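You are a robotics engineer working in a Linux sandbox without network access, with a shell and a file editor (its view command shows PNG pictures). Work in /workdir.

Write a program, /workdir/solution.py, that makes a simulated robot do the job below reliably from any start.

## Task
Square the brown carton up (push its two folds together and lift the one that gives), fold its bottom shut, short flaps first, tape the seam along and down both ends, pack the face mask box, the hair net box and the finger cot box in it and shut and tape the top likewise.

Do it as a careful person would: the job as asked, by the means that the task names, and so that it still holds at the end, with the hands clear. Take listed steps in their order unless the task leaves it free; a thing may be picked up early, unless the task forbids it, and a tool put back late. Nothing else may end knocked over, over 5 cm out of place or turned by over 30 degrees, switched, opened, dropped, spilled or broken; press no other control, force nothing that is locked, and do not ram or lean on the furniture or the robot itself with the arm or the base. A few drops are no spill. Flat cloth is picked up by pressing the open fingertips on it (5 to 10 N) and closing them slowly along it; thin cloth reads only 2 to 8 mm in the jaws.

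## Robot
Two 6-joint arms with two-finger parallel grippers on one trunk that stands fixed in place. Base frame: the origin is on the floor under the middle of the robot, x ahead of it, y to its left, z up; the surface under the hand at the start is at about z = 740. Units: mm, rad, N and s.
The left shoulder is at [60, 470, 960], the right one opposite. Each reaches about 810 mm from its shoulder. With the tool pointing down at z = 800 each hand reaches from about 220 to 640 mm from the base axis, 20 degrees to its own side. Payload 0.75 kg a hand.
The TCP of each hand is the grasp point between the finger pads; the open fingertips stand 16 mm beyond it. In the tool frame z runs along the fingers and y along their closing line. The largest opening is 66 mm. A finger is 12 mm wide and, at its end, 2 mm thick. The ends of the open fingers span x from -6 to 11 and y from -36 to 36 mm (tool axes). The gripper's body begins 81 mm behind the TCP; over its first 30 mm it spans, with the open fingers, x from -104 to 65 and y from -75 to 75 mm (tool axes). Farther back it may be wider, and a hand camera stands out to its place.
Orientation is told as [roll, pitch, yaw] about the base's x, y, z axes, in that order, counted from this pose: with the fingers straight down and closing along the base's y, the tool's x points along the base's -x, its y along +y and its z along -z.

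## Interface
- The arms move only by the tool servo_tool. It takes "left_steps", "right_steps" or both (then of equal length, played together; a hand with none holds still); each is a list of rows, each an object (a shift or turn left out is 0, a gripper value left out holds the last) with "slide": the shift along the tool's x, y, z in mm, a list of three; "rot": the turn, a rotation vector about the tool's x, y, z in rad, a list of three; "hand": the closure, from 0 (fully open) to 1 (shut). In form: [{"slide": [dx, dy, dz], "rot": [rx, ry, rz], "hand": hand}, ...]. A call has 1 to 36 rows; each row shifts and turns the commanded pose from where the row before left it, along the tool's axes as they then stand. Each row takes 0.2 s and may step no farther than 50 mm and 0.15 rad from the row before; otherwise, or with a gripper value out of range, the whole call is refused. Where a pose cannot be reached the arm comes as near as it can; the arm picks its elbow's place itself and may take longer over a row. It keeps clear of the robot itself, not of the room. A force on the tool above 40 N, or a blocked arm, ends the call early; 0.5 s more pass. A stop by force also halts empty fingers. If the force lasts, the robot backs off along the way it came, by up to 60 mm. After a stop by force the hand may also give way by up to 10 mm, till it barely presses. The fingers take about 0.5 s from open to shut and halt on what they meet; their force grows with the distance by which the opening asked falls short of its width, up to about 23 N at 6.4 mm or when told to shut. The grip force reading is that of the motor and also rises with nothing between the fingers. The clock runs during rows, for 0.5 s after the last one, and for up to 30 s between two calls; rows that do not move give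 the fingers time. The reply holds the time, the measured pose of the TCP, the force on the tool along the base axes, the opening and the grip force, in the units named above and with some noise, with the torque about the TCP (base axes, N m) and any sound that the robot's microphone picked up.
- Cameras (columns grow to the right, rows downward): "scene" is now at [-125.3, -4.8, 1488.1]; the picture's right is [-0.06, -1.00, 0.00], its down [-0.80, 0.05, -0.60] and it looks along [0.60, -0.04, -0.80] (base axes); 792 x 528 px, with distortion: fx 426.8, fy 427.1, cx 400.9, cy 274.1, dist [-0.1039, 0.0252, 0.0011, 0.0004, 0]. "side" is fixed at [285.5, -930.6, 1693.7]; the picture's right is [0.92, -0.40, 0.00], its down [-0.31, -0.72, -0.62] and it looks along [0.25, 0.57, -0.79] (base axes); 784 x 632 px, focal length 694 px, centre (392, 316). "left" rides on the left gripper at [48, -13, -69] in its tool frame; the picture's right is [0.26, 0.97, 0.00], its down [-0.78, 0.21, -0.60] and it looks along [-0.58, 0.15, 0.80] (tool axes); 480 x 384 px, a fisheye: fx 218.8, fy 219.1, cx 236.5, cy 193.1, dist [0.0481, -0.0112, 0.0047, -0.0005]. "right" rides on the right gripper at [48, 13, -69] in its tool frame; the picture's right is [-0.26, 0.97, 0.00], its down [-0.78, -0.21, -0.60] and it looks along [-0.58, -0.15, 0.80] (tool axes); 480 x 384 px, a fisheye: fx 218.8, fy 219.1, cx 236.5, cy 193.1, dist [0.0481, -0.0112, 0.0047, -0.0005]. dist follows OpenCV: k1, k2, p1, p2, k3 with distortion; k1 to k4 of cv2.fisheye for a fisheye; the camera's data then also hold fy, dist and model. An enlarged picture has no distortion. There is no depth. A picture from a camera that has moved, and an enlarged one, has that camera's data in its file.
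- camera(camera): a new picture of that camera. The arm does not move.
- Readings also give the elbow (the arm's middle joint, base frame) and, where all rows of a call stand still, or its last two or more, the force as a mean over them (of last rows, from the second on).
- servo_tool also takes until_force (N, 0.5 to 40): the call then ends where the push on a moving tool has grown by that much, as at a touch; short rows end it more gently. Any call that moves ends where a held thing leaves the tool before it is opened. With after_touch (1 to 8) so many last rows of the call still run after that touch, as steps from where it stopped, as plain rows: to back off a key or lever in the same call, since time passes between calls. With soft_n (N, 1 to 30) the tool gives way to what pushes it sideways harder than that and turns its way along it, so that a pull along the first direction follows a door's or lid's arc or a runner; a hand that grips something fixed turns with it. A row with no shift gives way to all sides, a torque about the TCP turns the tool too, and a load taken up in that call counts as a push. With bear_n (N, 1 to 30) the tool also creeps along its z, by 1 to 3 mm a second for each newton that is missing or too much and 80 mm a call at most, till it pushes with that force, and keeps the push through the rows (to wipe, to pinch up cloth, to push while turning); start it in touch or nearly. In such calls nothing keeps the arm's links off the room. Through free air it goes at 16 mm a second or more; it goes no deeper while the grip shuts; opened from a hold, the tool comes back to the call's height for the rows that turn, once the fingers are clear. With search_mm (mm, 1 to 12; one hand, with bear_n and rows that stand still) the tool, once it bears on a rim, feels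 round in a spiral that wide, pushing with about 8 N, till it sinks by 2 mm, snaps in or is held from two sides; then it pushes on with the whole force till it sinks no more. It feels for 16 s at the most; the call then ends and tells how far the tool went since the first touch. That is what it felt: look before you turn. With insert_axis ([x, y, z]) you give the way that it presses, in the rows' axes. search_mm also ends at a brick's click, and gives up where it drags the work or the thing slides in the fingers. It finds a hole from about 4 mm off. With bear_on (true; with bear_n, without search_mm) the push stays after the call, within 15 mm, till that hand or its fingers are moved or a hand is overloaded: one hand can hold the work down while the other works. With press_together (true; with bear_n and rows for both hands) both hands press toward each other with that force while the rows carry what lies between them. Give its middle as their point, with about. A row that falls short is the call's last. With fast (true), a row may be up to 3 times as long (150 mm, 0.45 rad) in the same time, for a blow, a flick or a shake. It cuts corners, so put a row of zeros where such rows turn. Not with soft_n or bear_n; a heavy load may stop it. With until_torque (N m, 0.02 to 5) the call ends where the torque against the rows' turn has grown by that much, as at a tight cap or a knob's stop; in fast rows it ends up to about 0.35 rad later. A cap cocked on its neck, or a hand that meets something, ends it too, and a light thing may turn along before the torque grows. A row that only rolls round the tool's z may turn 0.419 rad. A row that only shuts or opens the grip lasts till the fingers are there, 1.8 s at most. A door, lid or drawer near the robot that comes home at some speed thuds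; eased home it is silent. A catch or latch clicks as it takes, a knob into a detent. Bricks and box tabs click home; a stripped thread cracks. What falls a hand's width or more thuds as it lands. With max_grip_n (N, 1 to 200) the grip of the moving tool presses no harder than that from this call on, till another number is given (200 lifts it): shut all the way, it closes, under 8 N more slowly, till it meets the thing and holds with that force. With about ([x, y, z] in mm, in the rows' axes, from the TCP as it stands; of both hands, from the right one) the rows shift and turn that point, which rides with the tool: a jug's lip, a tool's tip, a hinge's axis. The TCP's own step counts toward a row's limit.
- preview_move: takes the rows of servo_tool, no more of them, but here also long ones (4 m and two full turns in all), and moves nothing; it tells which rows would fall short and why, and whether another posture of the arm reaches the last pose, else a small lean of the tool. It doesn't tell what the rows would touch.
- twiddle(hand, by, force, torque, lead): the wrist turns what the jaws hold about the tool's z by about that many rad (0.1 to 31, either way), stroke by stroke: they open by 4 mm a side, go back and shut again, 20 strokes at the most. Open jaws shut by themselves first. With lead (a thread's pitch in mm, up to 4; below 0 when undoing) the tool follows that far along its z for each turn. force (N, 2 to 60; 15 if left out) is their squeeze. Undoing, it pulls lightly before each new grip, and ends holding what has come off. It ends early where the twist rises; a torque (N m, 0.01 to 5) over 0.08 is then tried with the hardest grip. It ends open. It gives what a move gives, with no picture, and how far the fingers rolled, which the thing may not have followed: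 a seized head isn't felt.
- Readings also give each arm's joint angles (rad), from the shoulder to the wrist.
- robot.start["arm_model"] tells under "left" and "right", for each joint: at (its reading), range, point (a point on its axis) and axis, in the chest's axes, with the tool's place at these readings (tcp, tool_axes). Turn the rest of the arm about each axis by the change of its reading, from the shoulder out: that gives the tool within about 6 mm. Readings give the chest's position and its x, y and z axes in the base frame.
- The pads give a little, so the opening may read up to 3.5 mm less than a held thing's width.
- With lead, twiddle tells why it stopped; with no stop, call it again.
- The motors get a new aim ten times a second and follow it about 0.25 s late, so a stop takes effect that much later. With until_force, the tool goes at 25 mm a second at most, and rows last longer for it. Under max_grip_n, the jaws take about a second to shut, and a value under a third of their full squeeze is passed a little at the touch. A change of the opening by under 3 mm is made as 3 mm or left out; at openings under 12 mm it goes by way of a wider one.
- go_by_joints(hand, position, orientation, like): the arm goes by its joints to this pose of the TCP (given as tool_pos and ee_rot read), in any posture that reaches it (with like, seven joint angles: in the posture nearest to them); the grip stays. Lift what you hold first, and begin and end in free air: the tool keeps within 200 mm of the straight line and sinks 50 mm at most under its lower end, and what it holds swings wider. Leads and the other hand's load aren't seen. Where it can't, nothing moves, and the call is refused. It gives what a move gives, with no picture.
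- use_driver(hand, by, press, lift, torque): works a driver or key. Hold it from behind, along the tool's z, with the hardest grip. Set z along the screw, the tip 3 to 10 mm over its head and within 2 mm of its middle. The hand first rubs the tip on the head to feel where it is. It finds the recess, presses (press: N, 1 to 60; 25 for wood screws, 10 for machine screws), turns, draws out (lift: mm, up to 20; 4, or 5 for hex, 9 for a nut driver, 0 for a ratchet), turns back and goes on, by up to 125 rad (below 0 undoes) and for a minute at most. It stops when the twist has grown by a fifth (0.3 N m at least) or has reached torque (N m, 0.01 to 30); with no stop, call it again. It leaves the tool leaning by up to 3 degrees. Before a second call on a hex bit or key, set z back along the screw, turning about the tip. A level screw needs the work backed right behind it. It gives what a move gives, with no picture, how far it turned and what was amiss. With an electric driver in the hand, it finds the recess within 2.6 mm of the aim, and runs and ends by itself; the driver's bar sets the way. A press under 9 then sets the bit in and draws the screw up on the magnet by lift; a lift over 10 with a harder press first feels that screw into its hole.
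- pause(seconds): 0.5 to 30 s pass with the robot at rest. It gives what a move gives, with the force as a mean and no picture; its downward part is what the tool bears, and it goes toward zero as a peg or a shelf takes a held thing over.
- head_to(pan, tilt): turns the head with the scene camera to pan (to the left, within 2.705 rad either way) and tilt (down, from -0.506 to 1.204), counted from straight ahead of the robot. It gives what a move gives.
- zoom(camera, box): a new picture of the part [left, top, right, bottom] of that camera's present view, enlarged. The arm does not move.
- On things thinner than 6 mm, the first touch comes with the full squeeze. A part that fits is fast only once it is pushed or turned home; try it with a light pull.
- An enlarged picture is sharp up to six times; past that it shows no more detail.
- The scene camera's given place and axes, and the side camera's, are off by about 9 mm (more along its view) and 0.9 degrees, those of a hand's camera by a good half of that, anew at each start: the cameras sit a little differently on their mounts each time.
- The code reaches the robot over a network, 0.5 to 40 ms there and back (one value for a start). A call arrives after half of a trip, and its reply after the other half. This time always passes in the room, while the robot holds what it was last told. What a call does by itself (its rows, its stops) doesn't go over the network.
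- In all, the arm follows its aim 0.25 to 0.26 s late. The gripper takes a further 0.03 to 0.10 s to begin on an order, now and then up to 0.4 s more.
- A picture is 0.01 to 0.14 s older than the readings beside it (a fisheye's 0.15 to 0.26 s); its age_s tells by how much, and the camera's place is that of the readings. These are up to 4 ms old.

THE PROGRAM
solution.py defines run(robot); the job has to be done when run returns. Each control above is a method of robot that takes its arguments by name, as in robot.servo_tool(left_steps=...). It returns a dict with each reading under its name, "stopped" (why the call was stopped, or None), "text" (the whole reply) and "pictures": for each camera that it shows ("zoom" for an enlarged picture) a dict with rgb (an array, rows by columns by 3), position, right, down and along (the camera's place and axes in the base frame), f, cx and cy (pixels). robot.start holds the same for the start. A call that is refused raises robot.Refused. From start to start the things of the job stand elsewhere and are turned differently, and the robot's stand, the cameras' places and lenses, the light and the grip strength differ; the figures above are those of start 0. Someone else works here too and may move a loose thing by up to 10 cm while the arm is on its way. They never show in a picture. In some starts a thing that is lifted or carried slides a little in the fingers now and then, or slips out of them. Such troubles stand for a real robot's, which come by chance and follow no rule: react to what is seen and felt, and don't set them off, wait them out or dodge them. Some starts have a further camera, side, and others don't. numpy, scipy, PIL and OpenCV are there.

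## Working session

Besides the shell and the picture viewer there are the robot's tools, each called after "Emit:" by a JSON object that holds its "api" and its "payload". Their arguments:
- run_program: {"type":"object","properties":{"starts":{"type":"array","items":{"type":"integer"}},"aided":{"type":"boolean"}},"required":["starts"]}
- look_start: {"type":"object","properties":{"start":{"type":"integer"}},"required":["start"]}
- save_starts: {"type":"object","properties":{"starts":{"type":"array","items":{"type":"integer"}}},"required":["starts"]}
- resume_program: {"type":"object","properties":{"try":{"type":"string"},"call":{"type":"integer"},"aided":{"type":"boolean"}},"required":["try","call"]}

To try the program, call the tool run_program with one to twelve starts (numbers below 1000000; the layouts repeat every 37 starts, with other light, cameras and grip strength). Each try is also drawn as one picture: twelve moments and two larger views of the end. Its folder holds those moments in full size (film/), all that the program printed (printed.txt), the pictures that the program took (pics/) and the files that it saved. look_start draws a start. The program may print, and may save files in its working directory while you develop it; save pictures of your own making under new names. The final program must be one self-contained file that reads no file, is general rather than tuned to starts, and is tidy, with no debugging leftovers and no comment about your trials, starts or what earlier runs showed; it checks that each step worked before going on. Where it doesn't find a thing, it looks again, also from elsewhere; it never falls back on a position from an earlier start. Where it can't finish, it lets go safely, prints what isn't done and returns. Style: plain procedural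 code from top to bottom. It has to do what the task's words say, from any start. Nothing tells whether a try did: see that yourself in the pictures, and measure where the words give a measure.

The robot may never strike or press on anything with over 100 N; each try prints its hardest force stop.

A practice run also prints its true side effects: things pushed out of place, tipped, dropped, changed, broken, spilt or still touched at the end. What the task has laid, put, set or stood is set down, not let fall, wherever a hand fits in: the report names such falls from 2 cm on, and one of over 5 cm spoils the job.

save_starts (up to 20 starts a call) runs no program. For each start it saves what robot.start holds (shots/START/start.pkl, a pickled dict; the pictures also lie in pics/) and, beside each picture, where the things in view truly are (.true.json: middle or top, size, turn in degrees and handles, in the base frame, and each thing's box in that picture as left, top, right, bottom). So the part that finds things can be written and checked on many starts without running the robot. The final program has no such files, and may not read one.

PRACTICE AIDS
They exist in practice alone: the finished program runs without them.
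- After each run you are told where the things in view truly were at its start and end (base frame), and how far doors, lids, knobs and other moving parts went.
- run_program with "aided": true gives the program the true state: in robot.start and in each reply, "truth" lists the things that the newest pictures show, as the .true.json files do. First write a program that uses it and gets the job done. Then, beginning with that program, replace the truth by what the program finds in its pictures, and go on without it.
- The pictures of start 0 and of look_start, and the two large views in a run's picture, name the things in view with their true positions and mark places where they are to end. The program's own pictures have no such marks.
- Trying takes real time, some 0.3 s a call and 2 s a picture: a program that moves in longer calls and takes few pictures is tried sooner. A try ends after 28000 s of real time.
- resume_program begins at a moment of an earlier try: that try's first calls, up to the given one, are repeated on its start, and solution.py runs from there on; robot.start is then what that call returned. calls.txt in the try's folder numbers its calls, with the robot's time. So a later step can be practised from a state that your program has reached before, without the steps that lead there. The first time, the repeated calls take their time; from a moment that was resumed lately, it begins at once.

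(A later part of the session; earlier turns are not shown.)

```bash
cd /workdir; cat dev/v.py dev/f.py dev/cal.py
```

```text
# ---------------------------------------------------------------- pictures

TINTS = {'card': (51, 32, 0.135), 'tape': (58, 11, 0.47), 'red': (0, 22, 0.45),
         'face mask': (224, 20, 0.33), 'hair net': (291, 30, 0.3), 'finger cot': (81, 11, 0.42)}
CORNERS = vec(*[(i, j, k) for i in (-1, 1) for j in (-1, 1) for k in (-1, 1)])


def corners(block):
    return block[0] + CORNERS * block[2] @ block[1]


def project(pic, P):
    """Pixels of base-frame points in a picture."""
    d = (P - pic['position']) @ np.array([pic['right'], pic['down'], pic['along']]).T
    xy, k = d[..., :2] / np.maximum(d[..., 2:], 5), pic.get('dist')
    if pic.get('model') == 'fisheye':
        r = np.linalg.norm(d[..., :2], axis=-1, keepdims=True) + 1e-9
        t = np.arctan2(r, d[..., 2:])
        xy = d[..., :2] / r * t * np.polyval([*k[::-1], 1], t * t)
    elif k is not None:
        xy = xy * np.polyval([k[1], k[0], 1], (xy * xy).sum(-1, keepdims=True))
    return xy * (pic['f'], pic.get('fy', pic['f'])) + (pic['cx'], pic['cy'])


def pixels(rows, columns):
    return np.dstack(np.meshgrid(np.arange(columns), np.arange(rows)))


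def rays(pic, uv):
    """Directions of the pixels of an undistorted picture."""
    return (uv - vec(pic['cx'], pic['cy'])) / pic['f'] @ np.array([pic['right'], pic['down']]) + pic['along']


def on_level(pic, uv, z):
    d = rays(pic, uv)
    return pic['position'] + d * (z - pic['position'][2]) / d[..., 2:]


def moved(pic, x):
    """A camera shifted by x[:3] and turned by x[3:] degrees."""
    R = rotm(np.radians(x[3:]))
    return dict(pic, position=pic['position'] + x[:3], **{k: R @ pic[k] for k in ('right', 'down', 'along')})


def sampled(pic, image, P):
    """An image's values at the points P, of shape (rows, columns, 3); zero outside it."""
    return cv2.remap(image, project(pic, P).astype(np.float32), None, cv2.INTER_LINEAR)


def table_grid(xs, ys, z=TABLE):
    return np.dstack([*np.meshgrid(xs, ys, indexing='ij'), np.full((len(xs), len(ys)), z)])


def table_colour(pic):
    """The colour of the table, which is the palest wide thing in view."""
    rgb = sampled(pic, pic['rgb'], table_grid(np.arange(340, 680, 8), np.arange(-750, 150, 8))).reshape(-1, 3)
    rgb = rgb[rgb[:, 2] > 25]
    return np.median(rgb[rgb[:, 2] >= np.percentile(rgb[:, 2], 80)], axis=0)


def developed(pic, white, spheres):
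    """Adds hue, chroma and lightness against the table, and where the robot doesn't block the view."""
    rgb = cv2.GaussianBlur(pic['rgb'].astype(np.float32), (0, 0), 1.0) / np.float32(white) + 0.05
    u, v = np.log(rgb[..., 0] / rgb[..., 1]), np.log(rgb[..., 1] / rgb[..., 2])
    pic = dict(pic, smooth=cv2.GaussianBlur(np.float32(pic['rgb']), (0, 0), 0.6), hue=np.degrees(np.arctan2(v, u)), chroma=np.hypot(u, v), light=rgb.max(2))
    arms = np.zeros(u.shape, np.uint8)
    for ball in spheres:
        d = ball[:3] - pic['position']
        if d @ pic['along'] > ball[3]:
            cv2.circle(arms, np.int32(project(pic, ball[:3])), int(pic['f'] * ball[3] * np.linalg.norm(d) / (d @ pic['along']) ** 2), 1, -1)
    grey = np.uint8((pic['light'] < 0.6) & (tinted(pic, 'card') < 0.3) & (pic['chroma'] < 0.3))
    hidden = (arms & cv2.morphologyEx(grey, cv2.MORPH_OPEN, np.ones((5, 5))) > 0) | (pic['rgb'].max(2) == 0)
    stand = on_level(pic, pixels(*u.shape), 865)[..., 0] < 152 + 25 * (pic['position'][0] > 0)
    pic['clear'] = 1 - cv2.dilate(np.float32(hidden | stand), np.ones((5, 5)))
    return pic


def tinted(pic, *names):
    """How surely each pixel has one of the named colours."""
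    found = 0
    for hue, spread, chroma in (TINTS[name] for name in names):
        near = np.abs((pic['hue'] - hue + 180) % 360 - 180) < spread
        found = np.maximum(found, near * np.clip((pic['chroma'] / chroma - 0.65) / 0.7, 0, 1))
    return np.float32(found)


def face_table():
    """Turns the head to the table and notes the scene camera's data and the table's colour in it."""
    take(S['robot'].head_to(pan=-0.17, tilt=0.9))
    pic = take(S['robot'].camera(camera='scene'))['pictures']['scene']
    S['white']['scene'], S['head'] = table_colour(pic), dict(pic, rgb=pic['rgb'].shape[1::-1])


def look(points):
    """An enlarged picture of the scene camera round the points."""
    u = project(S['head'], points)
    box = np.clip([u.min(0) - 8, u.max(0) + 8], [(0, 0), (60, 60)], [np.subtract(S['head']['rgb'], 60), S['head']['rgb']])
    pic = take(S['robot'].zoom(camera='scene', box=box.ravel().astype(int).tolist()))['pictures']['zoom']
    spheres = np.vstack([balls(h, joints(h), held=False) for h in HANDS]) + vec(0, 0, 0, 22)
    return developed(moved(pic, S['scene']), S['white']['scene'], spheres)


def hand_view(hand):
    """A hand camera's picture without its distortion, centred a little ahead of the fingertips."""
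    raw = take(S['robot'].camera(camera=hand))['pictures'][hand]
    p, R = read_pose(hand)
    A = frame(R @ vec(-0.3, 0, 0.95), y=-R[:, 0])
    pic = dict(position=vec(*raw['position']), right=A[:, 0], down=A[:, 1], along=A[:, 2], f=250.0, cx=352.0, cy=192.0)
    pic['rgb'] = sampled(raw, raw['rgb'], pic['position'] + rays(pic, pixels(448, 704)))
    fingers = np.vstack([np.linspace((2, s * (width(hand) / 2 + 1), 13, 9), (-2, s * (width(hand) / 2 + 15), -40, 22), 12) for s in (-1, 1)])
    fingers[:, :3] = p + fingers[:, :3] @ R.T
    if hand not in S['white']:
        S['white'][hand] = table_colour(raw)
    return developed(pic, S['white'][hand], fingers)


def hand_camera_error(hand, q, pic, mount, bias):
    """The shift and turn of a hand's camera, at the joint readings q, that come from its mount and the joints' offsets."""
    (p0, R0), (p, R) = tool_at(hand, q), tool_at(hand, q + bias)
    return p + R @ (R0.T @ (pic['position'] - p0) + mount[:3]) - pic['position'], R @ rotm(np.radians(mount[3:])) @ R0.T


def hand_look(hand):
    pic = hand_view(hand)
    shift, R = hand_camera_error(hand, joints(hand) - S['bias'][hand], pic, S['mount'][hand], S['bias'][hand])
    return moved(pic, np.r_[shift, np.degrees(rotv(R))])


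# ---------------------------------------------------------------- fitting shapes to pictures

def rim(shapes, covers):
    """Points on the outline of convex shapes, each given by its corners' pixels, where no cover hides it.
    Each point is told by two corners and its share of the way between them; the outward normals follow."""
    U, starts = np.vstack(shapes + covers), np.cumsum([0] + [len(u) for u in shapes + covers])
    hulls = [k + cv2.convexHull(np.float32(u), returnPoints=False).ravel() for k, u in zip(starts, shapes + covers)]
    normals = [(U[np.roll(h, -1)] - U[h]) @ vec((0, -1), (1, 0)) for h in hulls]
    rows = [(i, j, (k + 0.5) / count, *unit(n)) for h, normal in zip(hulls[:len(shapes)], normals) for i, j, n in zip(h, np.roll(h, -1), normal)
            for count in [min(80, int(np.linalg.norm(n) / 6 + 0.6))] for k in range(count)]
    i, j, t, n = (part.squeeze() for part in np.hsplit(np.array(rows + [(0, 0, 0, 0, 0)] * 2), [1, 2, 3]))
    i, j, t = i.astype(int), j.astype(int), t[:, None]
    keep = n.any(1)
    for k, (h, normal) in enumerate(zip(hulls, normals)):
        for out in (0.2, 4) if k < len(shapes) else (-5, 5):
            keep &= ((U[i] + (U[j] - U[i]) * t + n * out) @ normal.T > (U[h] * normal).sum(1)).any(1)
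    return i[keep], j[keep], t[keep], n[keep]


def edges(pic, seen, u, n, reach):
    """How far from each pixel u along its normal the seen patch ends (nan if it doesn't), and whether the view is clear there."""
    def along(image, steps):
        return cv2.remap(image, np.float32(u[:, None] + n[:, None] * steps[..., None]), None, cv2.INTER_LINEAR)

    w = 3 + reach // 6
    s = np.arange(-reach - w, reach + w + 1)
    total, hidden = np.cumsum(along(seen, s), 1), np.cumsum(1 - along(pic['clear'], s), 1)
    clear = hidden[:, 2 * w:] - hidden[:, :-2 * w] < 0.5
    step = (2 * total[:, w:-w] - total[:, :-2 * w] - total[:, 2 * w:]) / w * clear
    best = (step * (1 - 0.4 * np.abs(s[w:-w]) / reach)).argmax(1)
    fine = (best - reach + 0.5)[:, None] + np.arange(-4.5, 5.6, 0.5)
    rgb = along(pic['smooth'], fine)
    rise = np.maximum(np.diff((rgb * (rgb[:, -1:] - rgb[:, :1])).sum(2)), 1e-4)[:, 4:-4] ** 3
    off = (rise * (fine[:, 4:-5] + 0.25)).sum(1) / rise.sum(1)
    return np.where(step[np.arange(len(u)), best] > 0.4, off, np.nan), clear[:, reach]


def fit(pic, seen, draw, x0, spread, reaches=(24, 12, 6, 3), covers=lambda x: []):
    """Changes x till the shapes draw(x) have the outline of what is seen; spread tells how far each number may be off.
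    Returns x, the weight matrix of what the picture tells about it, and the share of the outline that disagrees."""
    x, spread = vec(*x0), vec(*spread)
    for reach in np.repeat(reaches, 2):
        i, j, t, n = rim(draw(x), covers(x))
        if len(i) < 12:
            return x, np.zeros((len(x), len(x))), 1.0
        U = np.array([np.vstack(draw(x + d)) for d in np.vstack([x * 0, np.diag(spread / 100)])])
        u = U[:, i] + (U[:, j] - U[:, i]) * t
        off, clear = edges(pic, seen, u[0], n, reach)
        J, found, off, change = ((u[1:] - u[0]) * n).sum(2).T * 100, np.isfinite(off), np.nan_to_num(off), x * 0
        for scale in (reach, reach / 2, reach / 4, reach / 4):
            left = off - J @ change
            trust = found / (1 + (left / scale) ** 2) ** 2 / (4 + reach)
            weight = J.T * trust @ J
            change = np.linalg.solve(weight + np.eye(len(x)), J.T * trust @ off - (x - x0) / spread)
        x += change * spread
    return x, weight / np.outer(spread, spread), 1 - (found & (np.abs(left) < 2.5)).sum() / ((clear | found).sum() + 3)


def seek(pic, seen, draw, x0, z, yaws):
    """The shift along the table and the turn, of x0's first three numbers, that best lay draw(x) over what is seen."""
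    small, tried = cv2.resize((2 * seen - 1) * pic['clear'], None, fx=0.2, fy=0.2, interpolation=cv2.INTER_AREA), []
    h, w = small.shape
    for yaw in yaws:
        x, shape = vec(*x0[:2], x0[2] + yaw, *x0[3:]), np.zeros_like(small)
        for u in draw(x):
            cv2.fillConvexPoly(shape, cv2.convexHull(np.int32(u * 1.6 - 3)), 1, shift=3)
        _, best, _, at = cv2.minMaxLoc(cv2.matchTemplate(np.pad(small, ((h // 2,), (w // 2,))), shape, cv2.TM_CCORR))
        x[:2] = on_level(pic, project(pic, vec(*x[:2], z)) + (at - vec(w // 2, h // 2)) * 5, z)[:2]
        tried.append((best * (1 - abs(yaw) / 4000), x))
    return max(tried, key=lambda t: t[0])[1]


def drawn(pic, solids):
    return [project(pic, P) for P in solids]

# ---------------------------------------------------------------- finding things

WHOLE_TABLE = vec(*[(x, y, z) for x in (170, 720) for y in (-800, 420) for z in (TABLE, TABLE + 60)])
BOXES = {'face mask': vec(115, 52, 42), 'hair net': vec(105, 50, 38), 'finger cot': vec(90, 46, 34)}


def level(d):
    return np.column_stack([d, np.cross(Z, d), Z])


def carton_solids(c, e, across, shear, upper, lower):
    """Walls and flaps round a middle. The flaps' angles go left, right, front, back; the upper ones lie toward e x across."""
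    up, d, solids = np.cross(e, across), e * cos(shear) + across * sin(shear), []
    walls = ((-d, -e * 120, 85, 47), (d, e * 120, 85, 47), (e, -d * 85, 120, 51), (-e, d * 85, 120, 51))
    for (along, mid, length, half), *folds in zip(walls, upper, lower):
        out = np.cross(along, up)
        mid = c + mid + out * 1.75
        solids.append(corners(slab(mid, [along, up, out], (length, half, 1.75))))
        for end, deg in zip((up, -up), folds):
            flap = end * cos(deg) - out * sin(deg)
            solids.append(corners(slab(mid + end * half + flap * 43, [along, flap, end * sin(deg) + out * cos(deg)], (length - 3, 43, 1.75))))
    return solids


def lying_solids(x, y, yaw, shear=2, creased=0):
    return carton_solids(vec(x, y, TABLE + 3.5 + 85 * sin(shear)), heading(yaw), Z, shear, (creased, 0, 0, 0), (0, 0, 0, 0))


def gun_solids(hub, axes):
    roll = vec(*[(55 * cos(d), 55 * sin(d), w) for d in range(0, 360, 15) for w in (-24, 25)])
    handle = vec(*[(u, -27 + v * i, w * j) for u in (-187, -57) for v, w in ((12, 12), (8, 16)) for i in (-1, 1) for j in (-1, 1)])
    return [hub + P @ axes.T for P in (roll, handle)]


def box_block(name, x, y, yaw, foot=TABLE + 4):
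    return upright((x, y, foot + BOXES[name][2] / 2), heading(yaw), BOXES[name] / 2)


def tray_block(x, y, yaw):
    return upright((x, y, TABLE + 5.5), heading(yaw), (85, 145, 5.5))


def card_in(pic):
    return np.maximum(tinted(pic, 'card') - tinted(pic, 'tape'), 0)


def gun_in(pic):
    return cv2.morphologyEx(tinted(pic, 'red', 'tape'), cv2.MORPH_CLOSE, np.ones((7, 7)))


def tray_in(pic):
    return np.maximum(np.float32(pic['light'] < 0.55), tinted(pic, *BOXES))


def box_in(pic, name):
    """The hull of the largest patch of a box's colour, bridging its white labels."""
    near = on_level(pic, pixels(*pic['hue'].shape), TABLE + 40)[..., 0] < 740
    colour = cv2.morphologyEx(np.uint8((tinted(pic, name) > 0.4) & near), cv2.MORPH_OPEN, np.ones((2, 2)))
    gap = max(3, int(0.4 * math.sqrt(colour.sum())))
    count, patch = cv2.connectedComponents(cv2.dilate(colour, np.ones((gap, gap))))
    mask = np.zeros(colour.shape, np.float32)
    if count > 1:
        cv2.fillConvexPoly(mask, cv2.convexHull(cv2.findNonZero(colour * (patch == np.bincount(patch[colour > 0]).argmax()))), 1)
    return mask


def around(solids, mm):
    return np.vstack([P + vec(i, j, 0) * mm for P in solids for i in (-1, 1) for j in (-1, 1)])


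def viewpoints(hand, c, count):
    """Joint angles, as unlike each other as can be, from which a hand's camera looks at a point of the table."""
    other = HANDS[hand == 'left']
    rng, there, found = np.random.default_rng(len(S['place'])), balls(other, S['q'][other]), [S['q'][hand]]
    for _ in range(4000):
        camera = c + unit(rng.normal(0, 1, 3) + Z * 1.3 + homeward(hand, c) * 0.4) * rng.uniform(330, 480)
        R = frame(c - camera, y=rng.normal(0, 1, 3)) @ turn(Y, 12)
        q = arm_joints(hand, camera - R @ vec(48, 0, -69), R)
        if margin(q) > 0.15 and q[2] < 2.3 and q[4] > 0.3 and abs(q[3]) < 1.5 and abs(q[5]) < 2.2 and camera[2] > TABLE + 240 and camera[0] > 200:
            if clearance(balls(hand, q), there) > 60:
                found.append(q)
    found, chosen = np.array(found), [S['q'][hand]]
    for _ in range(count):
        chosen.append(found[np.linalg.norm((found[:, None] - chosen) * vec(2, 2, 2, 1.5, 2, 0.7), axis=2).min(1).argmax()])
    way = [chosen.pop(0)]
    while chosen:
        way.append(chosen.pop(int(np.argmin([np.abs(q - way[-1]).max() for q in chosen]))))
    return way[1:]


def locate(name, solids, seen_in, spread, rest=(), free=HANDS, hand=None):
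    """Fits solids(x), where x begins with a place and a turn on the table, to a picture of a thing. It looks where the thing last was,
    then over the whole table with the free hands out of the way, then with their cameras."""
    known = name in S['place']
    x0 = np.r_[S['place'].get(name, (420, -150, 0)), rest]
    for eye in [hand] * known + ['wide'] + list(free):
        if eye == 'wide':
            park(*free)
            hand, known, pic = None, False, look(WHOLE_TABLE)
        elif eye and not known:
            travel(eye, viewpoints(eye, vec(*x0[:2], TABLE), 1)[0], rest=3)
        if eye != 'wide':
            pic = hand_look(eye) if eye else look(around(solids(x0), 110))
        x = seek(pic, seen_in(pic), lambda x: drawn(pic, solids(x)), x0, np.mean(solids(x0)[0][:, 2]), range(-24, 25, 8) if known else range(-180, 180, 10))
        if eye not in HANDS:
            pic = look(around(solids(x), 25))
        x, weight, bad = fit(pic, seen_in(pic), lambda x: drawn(pic, solids(x)), x, (20, 20, 6, *spread))
        doubt = np.sqrt(np.diag(np.linalg.inv(weight + np.diag(vec(20, 20, 6, *spread) ** -2)))); seen_note(name, eye, pic, solids(x), seen_in, x, bad, doubt)
        if bad < 0.5 and doubt[:2].max() < 3:
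            S['place'][name], S['picture'] = x[:3], pic
            return x
    raise Failed('the %s cannot be seen' % name)


def find_flat(**options):
    """The middle and the long direction of the flat carton; its short upper wall lies at the near end of that direction."""
    new = 'carton' not in S['place']
    x = locate('carton', lambda x: lying_solids(*x), card_in, (), **options)
    c, e = vec(*x[:2], TABLE), heading(x[2])
    if new:
        across = np.outer(np.r_[60:130:4, -130:-60:4], np.cross(Z, e))[:, None]
        slots = [sampled(S['picture'], S['picture']['light'], c + Z * 12 + across + np.outer(np.arange(-14, 15) + s, e)) for s in (-35, 35)]
        dips = [np.mean(np.median(slot, 1) - slot.min(1)) for slot in slots]
        if dips[1] > dips[0]:
            S['place']['carton'] = x + Z * 180
            return find_flat(**options)
    S['things']['carton'] = upright(c, e, (207, 137, 14))
    return c, e


def gun_blocks(hub, u):
    v = np.cross(Z, u)
    return {'gun': upright(hub, u, (52, 52, 27)), 'gun handle': upright(hub - u * 120 - v * 27, u, (67, 12, 17)),
            'gun nose': upright(hub + u * 85 - v * 42, u, (32, 27, 27))}


def find_gun(**options):
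    """The hub of the lying gun and the direction from its handle to its nose."""
    x = locate('tape gun', lambda x: gun_solids(vec(*x[:2], TABLE + 29), level(heading(x[2]))), gun_in, (), **options)
    S['things'].update(gun_blocks(vec(*x[:2], TABLE + 29), heading(x[2])))
    return vec(*x[:2], TABLE + 29), heading(x[2])


def find_box(name, **options):
    x = locate(name + ' box', lambda x: [corners(box_block(name, *x))], lambda pic: box_in(pic, name), (), **options)
    S['things'][name] = box_block(name, *x)
    return S['things'][name][0], heading(x[2])


def find_things():
    """Notes where the gun, the boxes and their tray are."""
    find_gun()
    boxes = [find_box(name) for name in BOXES]
    x = np.r_[np.mean([b[0] for b in boxes], 0)[:2], azimuth(boxes[1][1])]
    pic = look(around([corners(tray_block(*x))], 50))
    fitted, _, bad = fit(pic, tray_in(pic), lambda x: drawn(pic, [corners(tray_block(*x))]), x, (25, 25, 8), (48, 24, 12, 6)); seen_note('tray', None, pic, [corners(tray_block(*fitted))], tray_in, fitted, bad, fitted - x)
    S['things']['tray'] = tray_block(*(fitted if bad < 0.5 else x))
    S['things'].pop('clutter', None)

# ---------------------------------------------------------------- calibration

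def camera_error(view, x):
    """How a camera must be moved to see the flat carton where it was taken to lie, given the errors x of robot and carton."""
    hand, q, pic, flat, batch = view
    shift, R = x[:3], rotm(np.radians(x[3:6]))
    if hand:
        mount, bias = x[6:30].reshape(2, 2, 6)[HANDS.index(hand)]
        shift, R = hand_camera_error(hand, q, pic, mount, np.radians(bias))
    dx, dy, yaw = x[30 + 3 * batch:][:3]
    back, arm = turn(Z, -yaw), pic['position'] - vec(*flat[:2], 0)
    return np.r_[back @ (arm + shift - vec(dx, dy, 0)) - arm, np.degrees(rotv(back @ R))]


def adjust(views):
    """Finds the scene camera's error, and each arm's camera error and joint offsets, that explain all views of the flat carton."""
    spread = np.r_[[6.5] * 3, [0.55] * 3, np.tile([4, 4, 6] + [0.35] * 3 + [0.8] * 3 + [2.5] * 3, 2), np.tile([30, 30, 5], views[-1][4] + 1)]
    x = spread * 0
    for reaches, leeway in (((48, 24, 12, 6), 20), ((12, 6, 3), 8), ((3,), 8)):
        sightings = []
        for view in views:
            pic, solids = view[2], lying_solids(*view[3])
            seen, weight, bad = fit(pic, card_in(pic), lambda d: drawn(moved(pic, d), solids), camera_error(view, x),
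                                    np.repeat((leeway, leeway / 5), 3), reaches)
            doubt = np.linalg.inv(weight + np.eye(6) * 1e-4) + np.diag([0.3] * 3 + [0.005] * 3)
            if bad < 0.3:
                sightings.append((view, seen, np.linalg.cholesky(np.linalg.inv(doubt)).T))
        if min(sum(s[0][0] == h for s in sightings) for h in HANDS) < 3:
            return None

        def misfit(x):
            off = np.array([weight @ (camera_error(view, x) - seen) for view, seen, weight in sightings])
            size = (off * off).sum(1, keepdims=True) / 4 + 1e-9
            return np.r_[x / spread / 2, (off * np.sqrt(np.log1p(size) / size)).ravel()]

        x = least_squares(misfit, x, x_scale=spread, ftol=1e-4).x
    cal_note(x, views, sightings, misfit)
    return x


def survey(views):
    """Adds views of the flat carton from all three cameras to the earlier ones, and calibrates arms and cameras by them."""
    for _ in range(3):
        c, e = find_flat()
        flat, batch = S['place']['carton'], views[-1][4] + 1 if views else 0
        new = [(None, None, moved(S['picture'], -S['scene']), flat, batch)]
        for h in HANDS:
            for q in viewpoints(h, c, 7):
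                travel(h, q, grip=66, rest=3, pace=0.12)
                pic = hand_view(h)
                new.append((h, joints(h) - S['bias'][h], pic, flat, batch))
            park(h)
        c2, e2 = find_flat()
        x = adjust(views + new) if np.linalg.norm(c2 - c) + 200 * np.linalg.norm(e2 - e) < 5 else None
        if x is not None:
            views += new
            S['scene'] = x[:6]
            for h, (mount, bias) in zip(HANDS, x[6:30].reshape(2, 2, 6)):
                S['q'][h] = S['q'][h] + np.radians(bias) - S['bias'][h]
                S['mount'][h], S['bias'][h] = mount, np.radians(bias)
            return
    raise Failed('the cameras cannot be calibrated')
```

```bash
cd /workdir; cat dev/dbg.py dev/aid.py dev/s1.py
```

```text
import pickle, os
LOG = []
np.set_printoptions(suppress=True, linewidth=200)
CAL = {11: {'left': ([-2.5, 3.5, 3.8, -.6, .4, 0], [-.76, .08, -.77, 1.17, 2.25, 2.62]), 'right': ([.3, .1, -8, -.1, .2, -.1], [-.15, -.21, .19, .71, -.04, -4.69])},
       36: {'left': ([5, -.9, -1.4, -.1, -.5, .1], [.33, .66, -.87, -.75, .37, -.86]), 'right': ([2.5, 4.1, -8.2, 0, -.4, 0], [.53, -.33, .62, -.02, -1.82, 2.93])},
       33: {'left': ([.4, 1.7, -4.4, .1, -.7, -.1], [-1.18, -.37, -.09, 3.51, .57, -.05]), 'right': ([-3, 5.2, 3.2, .6, -.2, .1], [2.34, -.94, 1.34, -5.34, -2.64, 1.6])}}


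def use_cal(n):
    for h in HANDS:
        S['mount'][h], S['bias'][h] = vec(*CAL[n][h][0]), np.radians(CAL[n][h][1])
        resync(h)


def log_reply(r):
    S['n'] = S.get('n', 0) + 1
    LOG.append(({k: v for k, v in r.items() if k != 'pictures'}, None, pickle.dumps({k: v for k, v in S.items() if k not in ('robot', 'last', 'pics', 'truth')})))
    if 'truth' in r:
        S['truth'] = r['truth']
        S.setdefault('known', {}).update({t['name']: t for t in r['truth']})
    for x in r.get('text', '').split('\n'):
        if 'out of reach' in x:
            print('REACH', S['n'], x[:5], x[x.find('(row'):][:70])
    if r.get('stopped'):
        print('STOP', S['n'], r['stopped'])
    for k in r:
        if 'heard' in k or 'short' in k:
            print('[%s]' % (r[k] if k == 'heard' else k), end='')


def snap(cam, box=None):
    r = take(S['robot'].camera(camera=cam) if box is None else S['robot'].zoom(camera=cam, box=[int(v) for v in box]))
    return r['pictures'][cam if box is None else 'zoom']


def truth(name=None):
    t = {x['name'].replace('brown carton ', ''): x for x in S.get('truth') or S['robot'].start.get('truth', [])}
    return t if name is None else t.get(name)


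def angles():
    t = truth()
    return ' '.join('%s=%.0f' % (''.join(w[0] for w in n.split()[:2]), x['now']) for n, x in sorted(t.items()) if 'now' in x)


def st(tag, hands=HANDS):
    out = '%d %s' % (S.get('n', 0), tag)
    for h in hands:
        p, R = pose(h)
        out += ' | %s p%s e%s r%.1f F%s w%.0f' % (h[0], np.round(p).astype(int), np.round(p - aim(h)[0]).astype(int), np.degrees(np.linalg.norm(rotv(R @ aim(h)[1].T))), np.round(force(h)).astype(int), width(h))
    print(' '.join(out.split()).replace('[ ', '['))


def save_log():
    pickle.dump(LOG, open('log.pkl', 'wb'))


def view(c, half=170, cam='side'):
    if 'cam_' + cam not in S:
        S['cam_' + cam] = {k: v for k, v in (S['robot'].start.get('pictures', {}).get(cam) or snap(cam)).items() if k != 'rgb'}
    u = project(S['cam_' + cam], c)
    return snap(cam, [max(0, u[0] - half), max(0, u[1] - half * 0.8), min(784, u[0] + half), min(632 if cam == 'side' else 528, u[1] + half * 0.8)])


def restore(robot):
    import base64
    S.update(pickle.loads(base64.b64decode(STATE)))
    S['robot'], S['last'] = robot, robot.start
    if 'left_tool_pos' not in robot.start:
        S['last'] = pickle.loads(base64.b64decode(LAST))


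def run(robot):
    try:
        test(robot)
    except Failed as why:
        print('FAILED', why)
    finally:
        save_log()



def true_carton():
    """Centre, axes (left to right, front to back, top to bottom), shear, flap angles from the truth."""
    t = truth()
    shear = next(t[n]['now'] if n != 'back wall' else 180 - t[n]['now'] for n in ('left wall', 'right wall', 'back wall') if n in t)
    d = vec(math.cos(math.radians(shear)), math.sin(math.radians(shear)), 0)
    A, B = [], []
    for name, along, mid, half in (('front', X, -d * 85, 51), ('right', d, X * 120, 47), ('back', -X, d * 85, 51), ('left', -d, -X * 120, 47)):
        mid = mid + np.cross(along, Z) * 1.75
        if name + ' wall' in t:
            A.append(mid); B.append(t[name + ' wall']['centre'])
        for end, s in (('top', -1), ('bottom', 1)):
            if '%s %s flap' % (name, end) in t:
                A.append(mid + Z * s * half); B.append(t['%s %s flap' % (name, end)]['pivot'])
    A, B = np.array(A), np.array(B, float)
    R = Rotation.align_vectors(B - B.mean(0), A - A.mean(0))[0].as_matrix()
    return B.mean(0) - R @ A.mean(0), R, shear


def cs():
    c, R, shear = true_carton()
    t = truth()
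    f = lambda end: '/'.join('%.0f' % t['%s %s flap' % (n, end)]['now'] if '%s %s flap' % (n, end) in t else '-' for n in ('left', 'right', 'front', 'back'))
    return 'c%s yaw%.0f e_z%.2f b%s sh%.0f B%s T%s' % (c.round().astype(int), math.degrees(math.atan2(R[1, 0], R[0, 0])), R[2, 0], R[:, 2].round(2), shear, f('bottom'), f('top'))


def short():
    s = cs()
    return s[:s.index('e_z')] + s[s.index('sh'):]


def stand():
    """Centre and level axes of the standing carton, e towards the right and a away from the robot."""
    c, C, th = true_carton()
    e = unit(C[:, 0] * vec(1, 1, 0))
    e = e if e[1] < 0 else -e
    return c, e, np.cross(Z, e)


def note(tag, hands=()):
    try:
        s = short()
    except Exception:
        s = ''
    st(tag + ' ' + s, hands)


def start_aided(robot, n):
    begin(robot); use_cal(n)
    S['known'] = {t['name']: t for t in robot.start['truth']}
    if 'red tape gun' not in S['known']:
        S['known']['red tape gun'] = {'centre': [373, -550, 765], 'handles': [[279, -567, 769]]}
    for h in HANDS:
        jump(h, joints(h))
    find_all()

def known(name):
    return S['known'][name]


def find_flat():
    c, C, th = true_carton()
    e = unit(C[:, 0] * vec(1, 1, 0))
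    c = c * vec(1, 1, 0) + Z * TABLE
    S['things']['carton'] = upright(c, e, (207, 137, 14))
    return c, e


def find_tube(c, e, *state):
    c, C, th = true_carton()
    e2 = unit(C[:, 0] * vec(1, 1, 0))
    back = C @ vec(cos(th), sin(th), 0) * 170
    side = np.cross(Z, e) + Z
    return c, e2, (back @ e2) * np.sign(back @ side)


def find_gun():
    t = known('red tape gun')
    d = vec(*t['centre']) - t['handles'][0]
    u = heading(azimuth(d) - 10.3)
    hub = vec(*t['handles'][0][:2], 769) + u * 127.5 + np.cross(Z, u) * 27
    S['things']['gun'] = upright(hub - u * 35 - np.cross(Z, u) * 7, u, (155, 63, 26))
    return hub, u


def find_box(name):
    t = known(name + ' box')
    S['things'][name] = upright(t['centre'], heading(t['yaw']), vec(*t['size']) / 2)
    return vec(*t['centre']), heading(t['yaw'])


def find_all():
    find_flat(); find_gun()
    for name in ('face mask', 'hair net', 'finger cot'):
        find_box(name)
    t = known('order tray')
    S['things']['tray'] = upright(t['centre'], heading(t['yaw']), vec(*t['size']) / 2)


def find_held_gun():
    if 'DRY' in globals():
        return
    snap('scene')
    t = truth('red tape gun')
    p, R = pose('right')
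    d = unit(vec(*t['centre']) - t['handles'][0])
    w = unit(np.cross(d, R[:, 1]))
    u = turn(w, -10.25) @ d
    G = np.column_stack([u, np.cross(w, u), w])
    hub = (vec(*t['centre']) + t['handles'][0]) / 2 + G @ vec(80.5, 18.5, 0)
    hold_gun(R.T @ (hub - p), R.T @ G)
    print('gun', gun_state())


def gun_state():
    o, M = S['gun']
    return 'th%.0f psi%.0f tcp%s' % (math.degrees(math.atan2(-M[0, 0], M[2, 0])), math.degrees(math.asin(M[1, 0])), (-M.T @ o).round())


def gnote(c, e, st):
    t = truth('red tape gun')
    if 'DRY' in globals() or not t:
        return
    keep = S['gun']
    p, R = pose('right')
    d = unit(vec(*t['centre']) - t['handles'][0])
    w = unit(np.cross(d, R[:, 1]))
    u = turn(w, -10.25) @ d
    G = np.column_stack([u, np.cross(w, u), w])
    hub = (vec(*t['centre']) + t['handles'][0]) / 2 + G @ vec(80.5, 18.5, 0)
    S['gun'] = R.T @ (hub - p), R.T @ G
    B = np.array([e, np.cross(Z, e), Z])
    cc = true_carton()[0]
    print(S['n'], *np.round(st).astype(int), '>', *(B @ (hub + G @ ROLLER - c - Z * 52.75)).round().astype(int), gun_state().split(' tcp')[0], 'c', *(B @ (cc - c)).round().astype(int)[:2])
    S['gun'] = keep


def bnote(tag, name, hand):
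    t = truth(name + ' box')
    out = tag
    if t:
        p, R = pose(hand)
        out += ' b%s in%s' % (vec(*t['centre']).astype(int), (R.T @ (t['centre'] - p)).round().astype(int))
    try:
        out += ' ' + short()[:28]
    except Exception:
        pass
    print(S['n'], ' '.join(out.split()), 'F%s w%.0f' % (force(hand).round().astype(int), width(hand)))

# ---------------------------------------------------------------- choosing where to work

NOTHING = np.zeros(3)


def footprint(c, e, half):
    """Points on the table along the sides of an oblong, as balls without size."""
    rim = vec(*[(i, j, 0) for t in np.linspace(-1, 1, 15) for s in (-1, 1) for i, j in ((t, s), (s, t))]) * (*half, 0)
    return np.column_stack([vec(*c[:2], TABLE + 9) + rim @ level(e).T, np.zeros(len(rim))])


def room_for(c, e, half):
    """How far an oblong on the table stays from the other things on it."""
    return gap_to(footprint(c, e, half), [(p, A, h + Z * 30) for name, (p, A, h) in S['things'].items() if name not in ('carton', *FIXED)])


def on_table(pic, points):
    """Whether the points lie on the table's top, which is paler than the floor beyond its edges."""
    patches = vec(*points)[:, None] * vec(1, 1, 0) + Z * TABLE + CORNERS * vec(8, 25, 0) * np.linspace(0.5, 1, 8)[:, None]
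    return bool((np.median(sampled(pic, pic['light'], patches), 1) > 0.56).all())


def best_of(places, cost, merit):
    """The place with the highest merit, which is 1 at most, less its cost."""
    best = (-99, None)
    for place in sorted(places, key=cost):
        if 1 - cost(place) <= best[0]:
            break
        value = 1
        for part in merit(place):
            value = min(value, part)
            if value - cost(place) <= best[0]:
                break
        best = max(best, (value - cost(place), place), key=lambda b: b[0])
    return best[1]


def work_place(table):
    """Where the standing carton is within both arms' reach, on the table and clear of the tray."""
    def cost(place):
        return (((vec(*place) - (365, -195, -65)) / (110, 90, 14)) ** 2).sum()

    def merit(place):
        c, e = vec(*place[:2], 793), heading(place[2])
        yield 1 if on_table(table, [c - X * 62]) else -9
        yield (room_for(c, e, (128, 93)) + 4) / 24
        yield ease('left', [squeeze('left', lean(-e, 82), c + Z * 24, e, gap) for gap in (0, 45)], 0)[0]

    x, y, yaw = best_of([(x, y, yaw) for x in range(325, 470, 10) for y in range(-275, -130, 10) for yaw in range(-74, -55, 3)], cost, merit); plan_note('work', (x, y, yaw), cost, merit)
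    return vec(x, y, 0), heading(yaw)


def squaring_place(table, flat, c2, e2):
    """Where the flat carton is best squared up, and whether it lies well enough as it is."""
    def cost(place):
        away = np.linalg.norm((vec(*place[:2]) - flat[:2], ((place[2] - flat[2] + 180) % 360 - 180) * vec(3, 0)))
        return (((vec(*place) - (385, -200, -85)) / (350, 250, 70)) ** 2).sum() + (away > 0) * (0.12 + away / 2000)

    def merit(place):
        c, e = vec(*place[:2], TABLE), heading(place[2])
        fold, tube = c - e * 205, c - e * 20 + Z * 88.5
        yield 1 if on_table(table, [c + e * s - X * 45 for s in (-170, 170)]) and c[0] - 137 * abs(e[1]) - 205 * abs(e[0]) > 190 else -9
        yield (room_for(c, e, (207, 137)) + 12) / 24
        yield ease('left', [stopping(fold, e, *s) for s in ((-12, 25, 24), (-8, 1, 24), (63, 1, 44), (37, 8, 32))], 0)[0]
        yield ease('right', [hooking(fold, e, 428, 0, 0)], 0)[0]
        yield ease('right', [hooking(fold, e, s, z) for s, z in ((418, 11), (305, 175))], 66)[0]
        yield ease('left', [creasing(tube, e, *s) for s in ((0, 40), (45, 4), (90, 4))], 0)[0]
        for h in HANDS:
            yield best_roll(h, STANDING[h], standing_stations(tube, e, 10, c2, e2)[::4])[0]

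    places = [tuple(flat)] + [(x, y, yaw) for x in range(330, 530, 20) for y in range(-330, -90, 15) for yaw in range(-112, -55, 8)]
    best = best_of(places, cost, merit); plan_note('square', best, cost, merit)
    return best


# ---------------------------------------------------------------- squaring up and standing

def drag_way(start, goal):
    """Places through which the flat carton can slide to its goal without meeting anything."""
    goal = vec(*goal[:2], start[2] + (goal[2] - start[2] + 180) % 360 - 180)

    def room(a, b):
        return min(room_for(x, heading(x[2]), (207, 137)) for x in np.linspace(a, b, 12)[1:])

    rng = np.random.default_rng(0)
    ways = [[goal]] + [[start + (goal - start) * rng.random() + rng.normal(0, 1, 3) * (45, 45, 12), goal] for _ in range(120)]
    enough = min(15, room(start, start), room(goal, goal))
    return max(ways, key=lambda way: min(enough, *map(room, [start] + way, way)) - np.abs(np.diff([start] + way, axis=0) * (1, 1, 3)).sum() / 100 - len(way))


def drag(goal):
    """Slides the flat carton toward a place by the open fingertips of the right hand, unless it has just been moved."""
    start = S['place']['carton']
    way = np.vstack([np.linspace(a, b, 8, endpoint=False) for a, b in zip(*[[start] + w for w in [drag_way(start, goal)]] , drag_way(start, goal))])
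```

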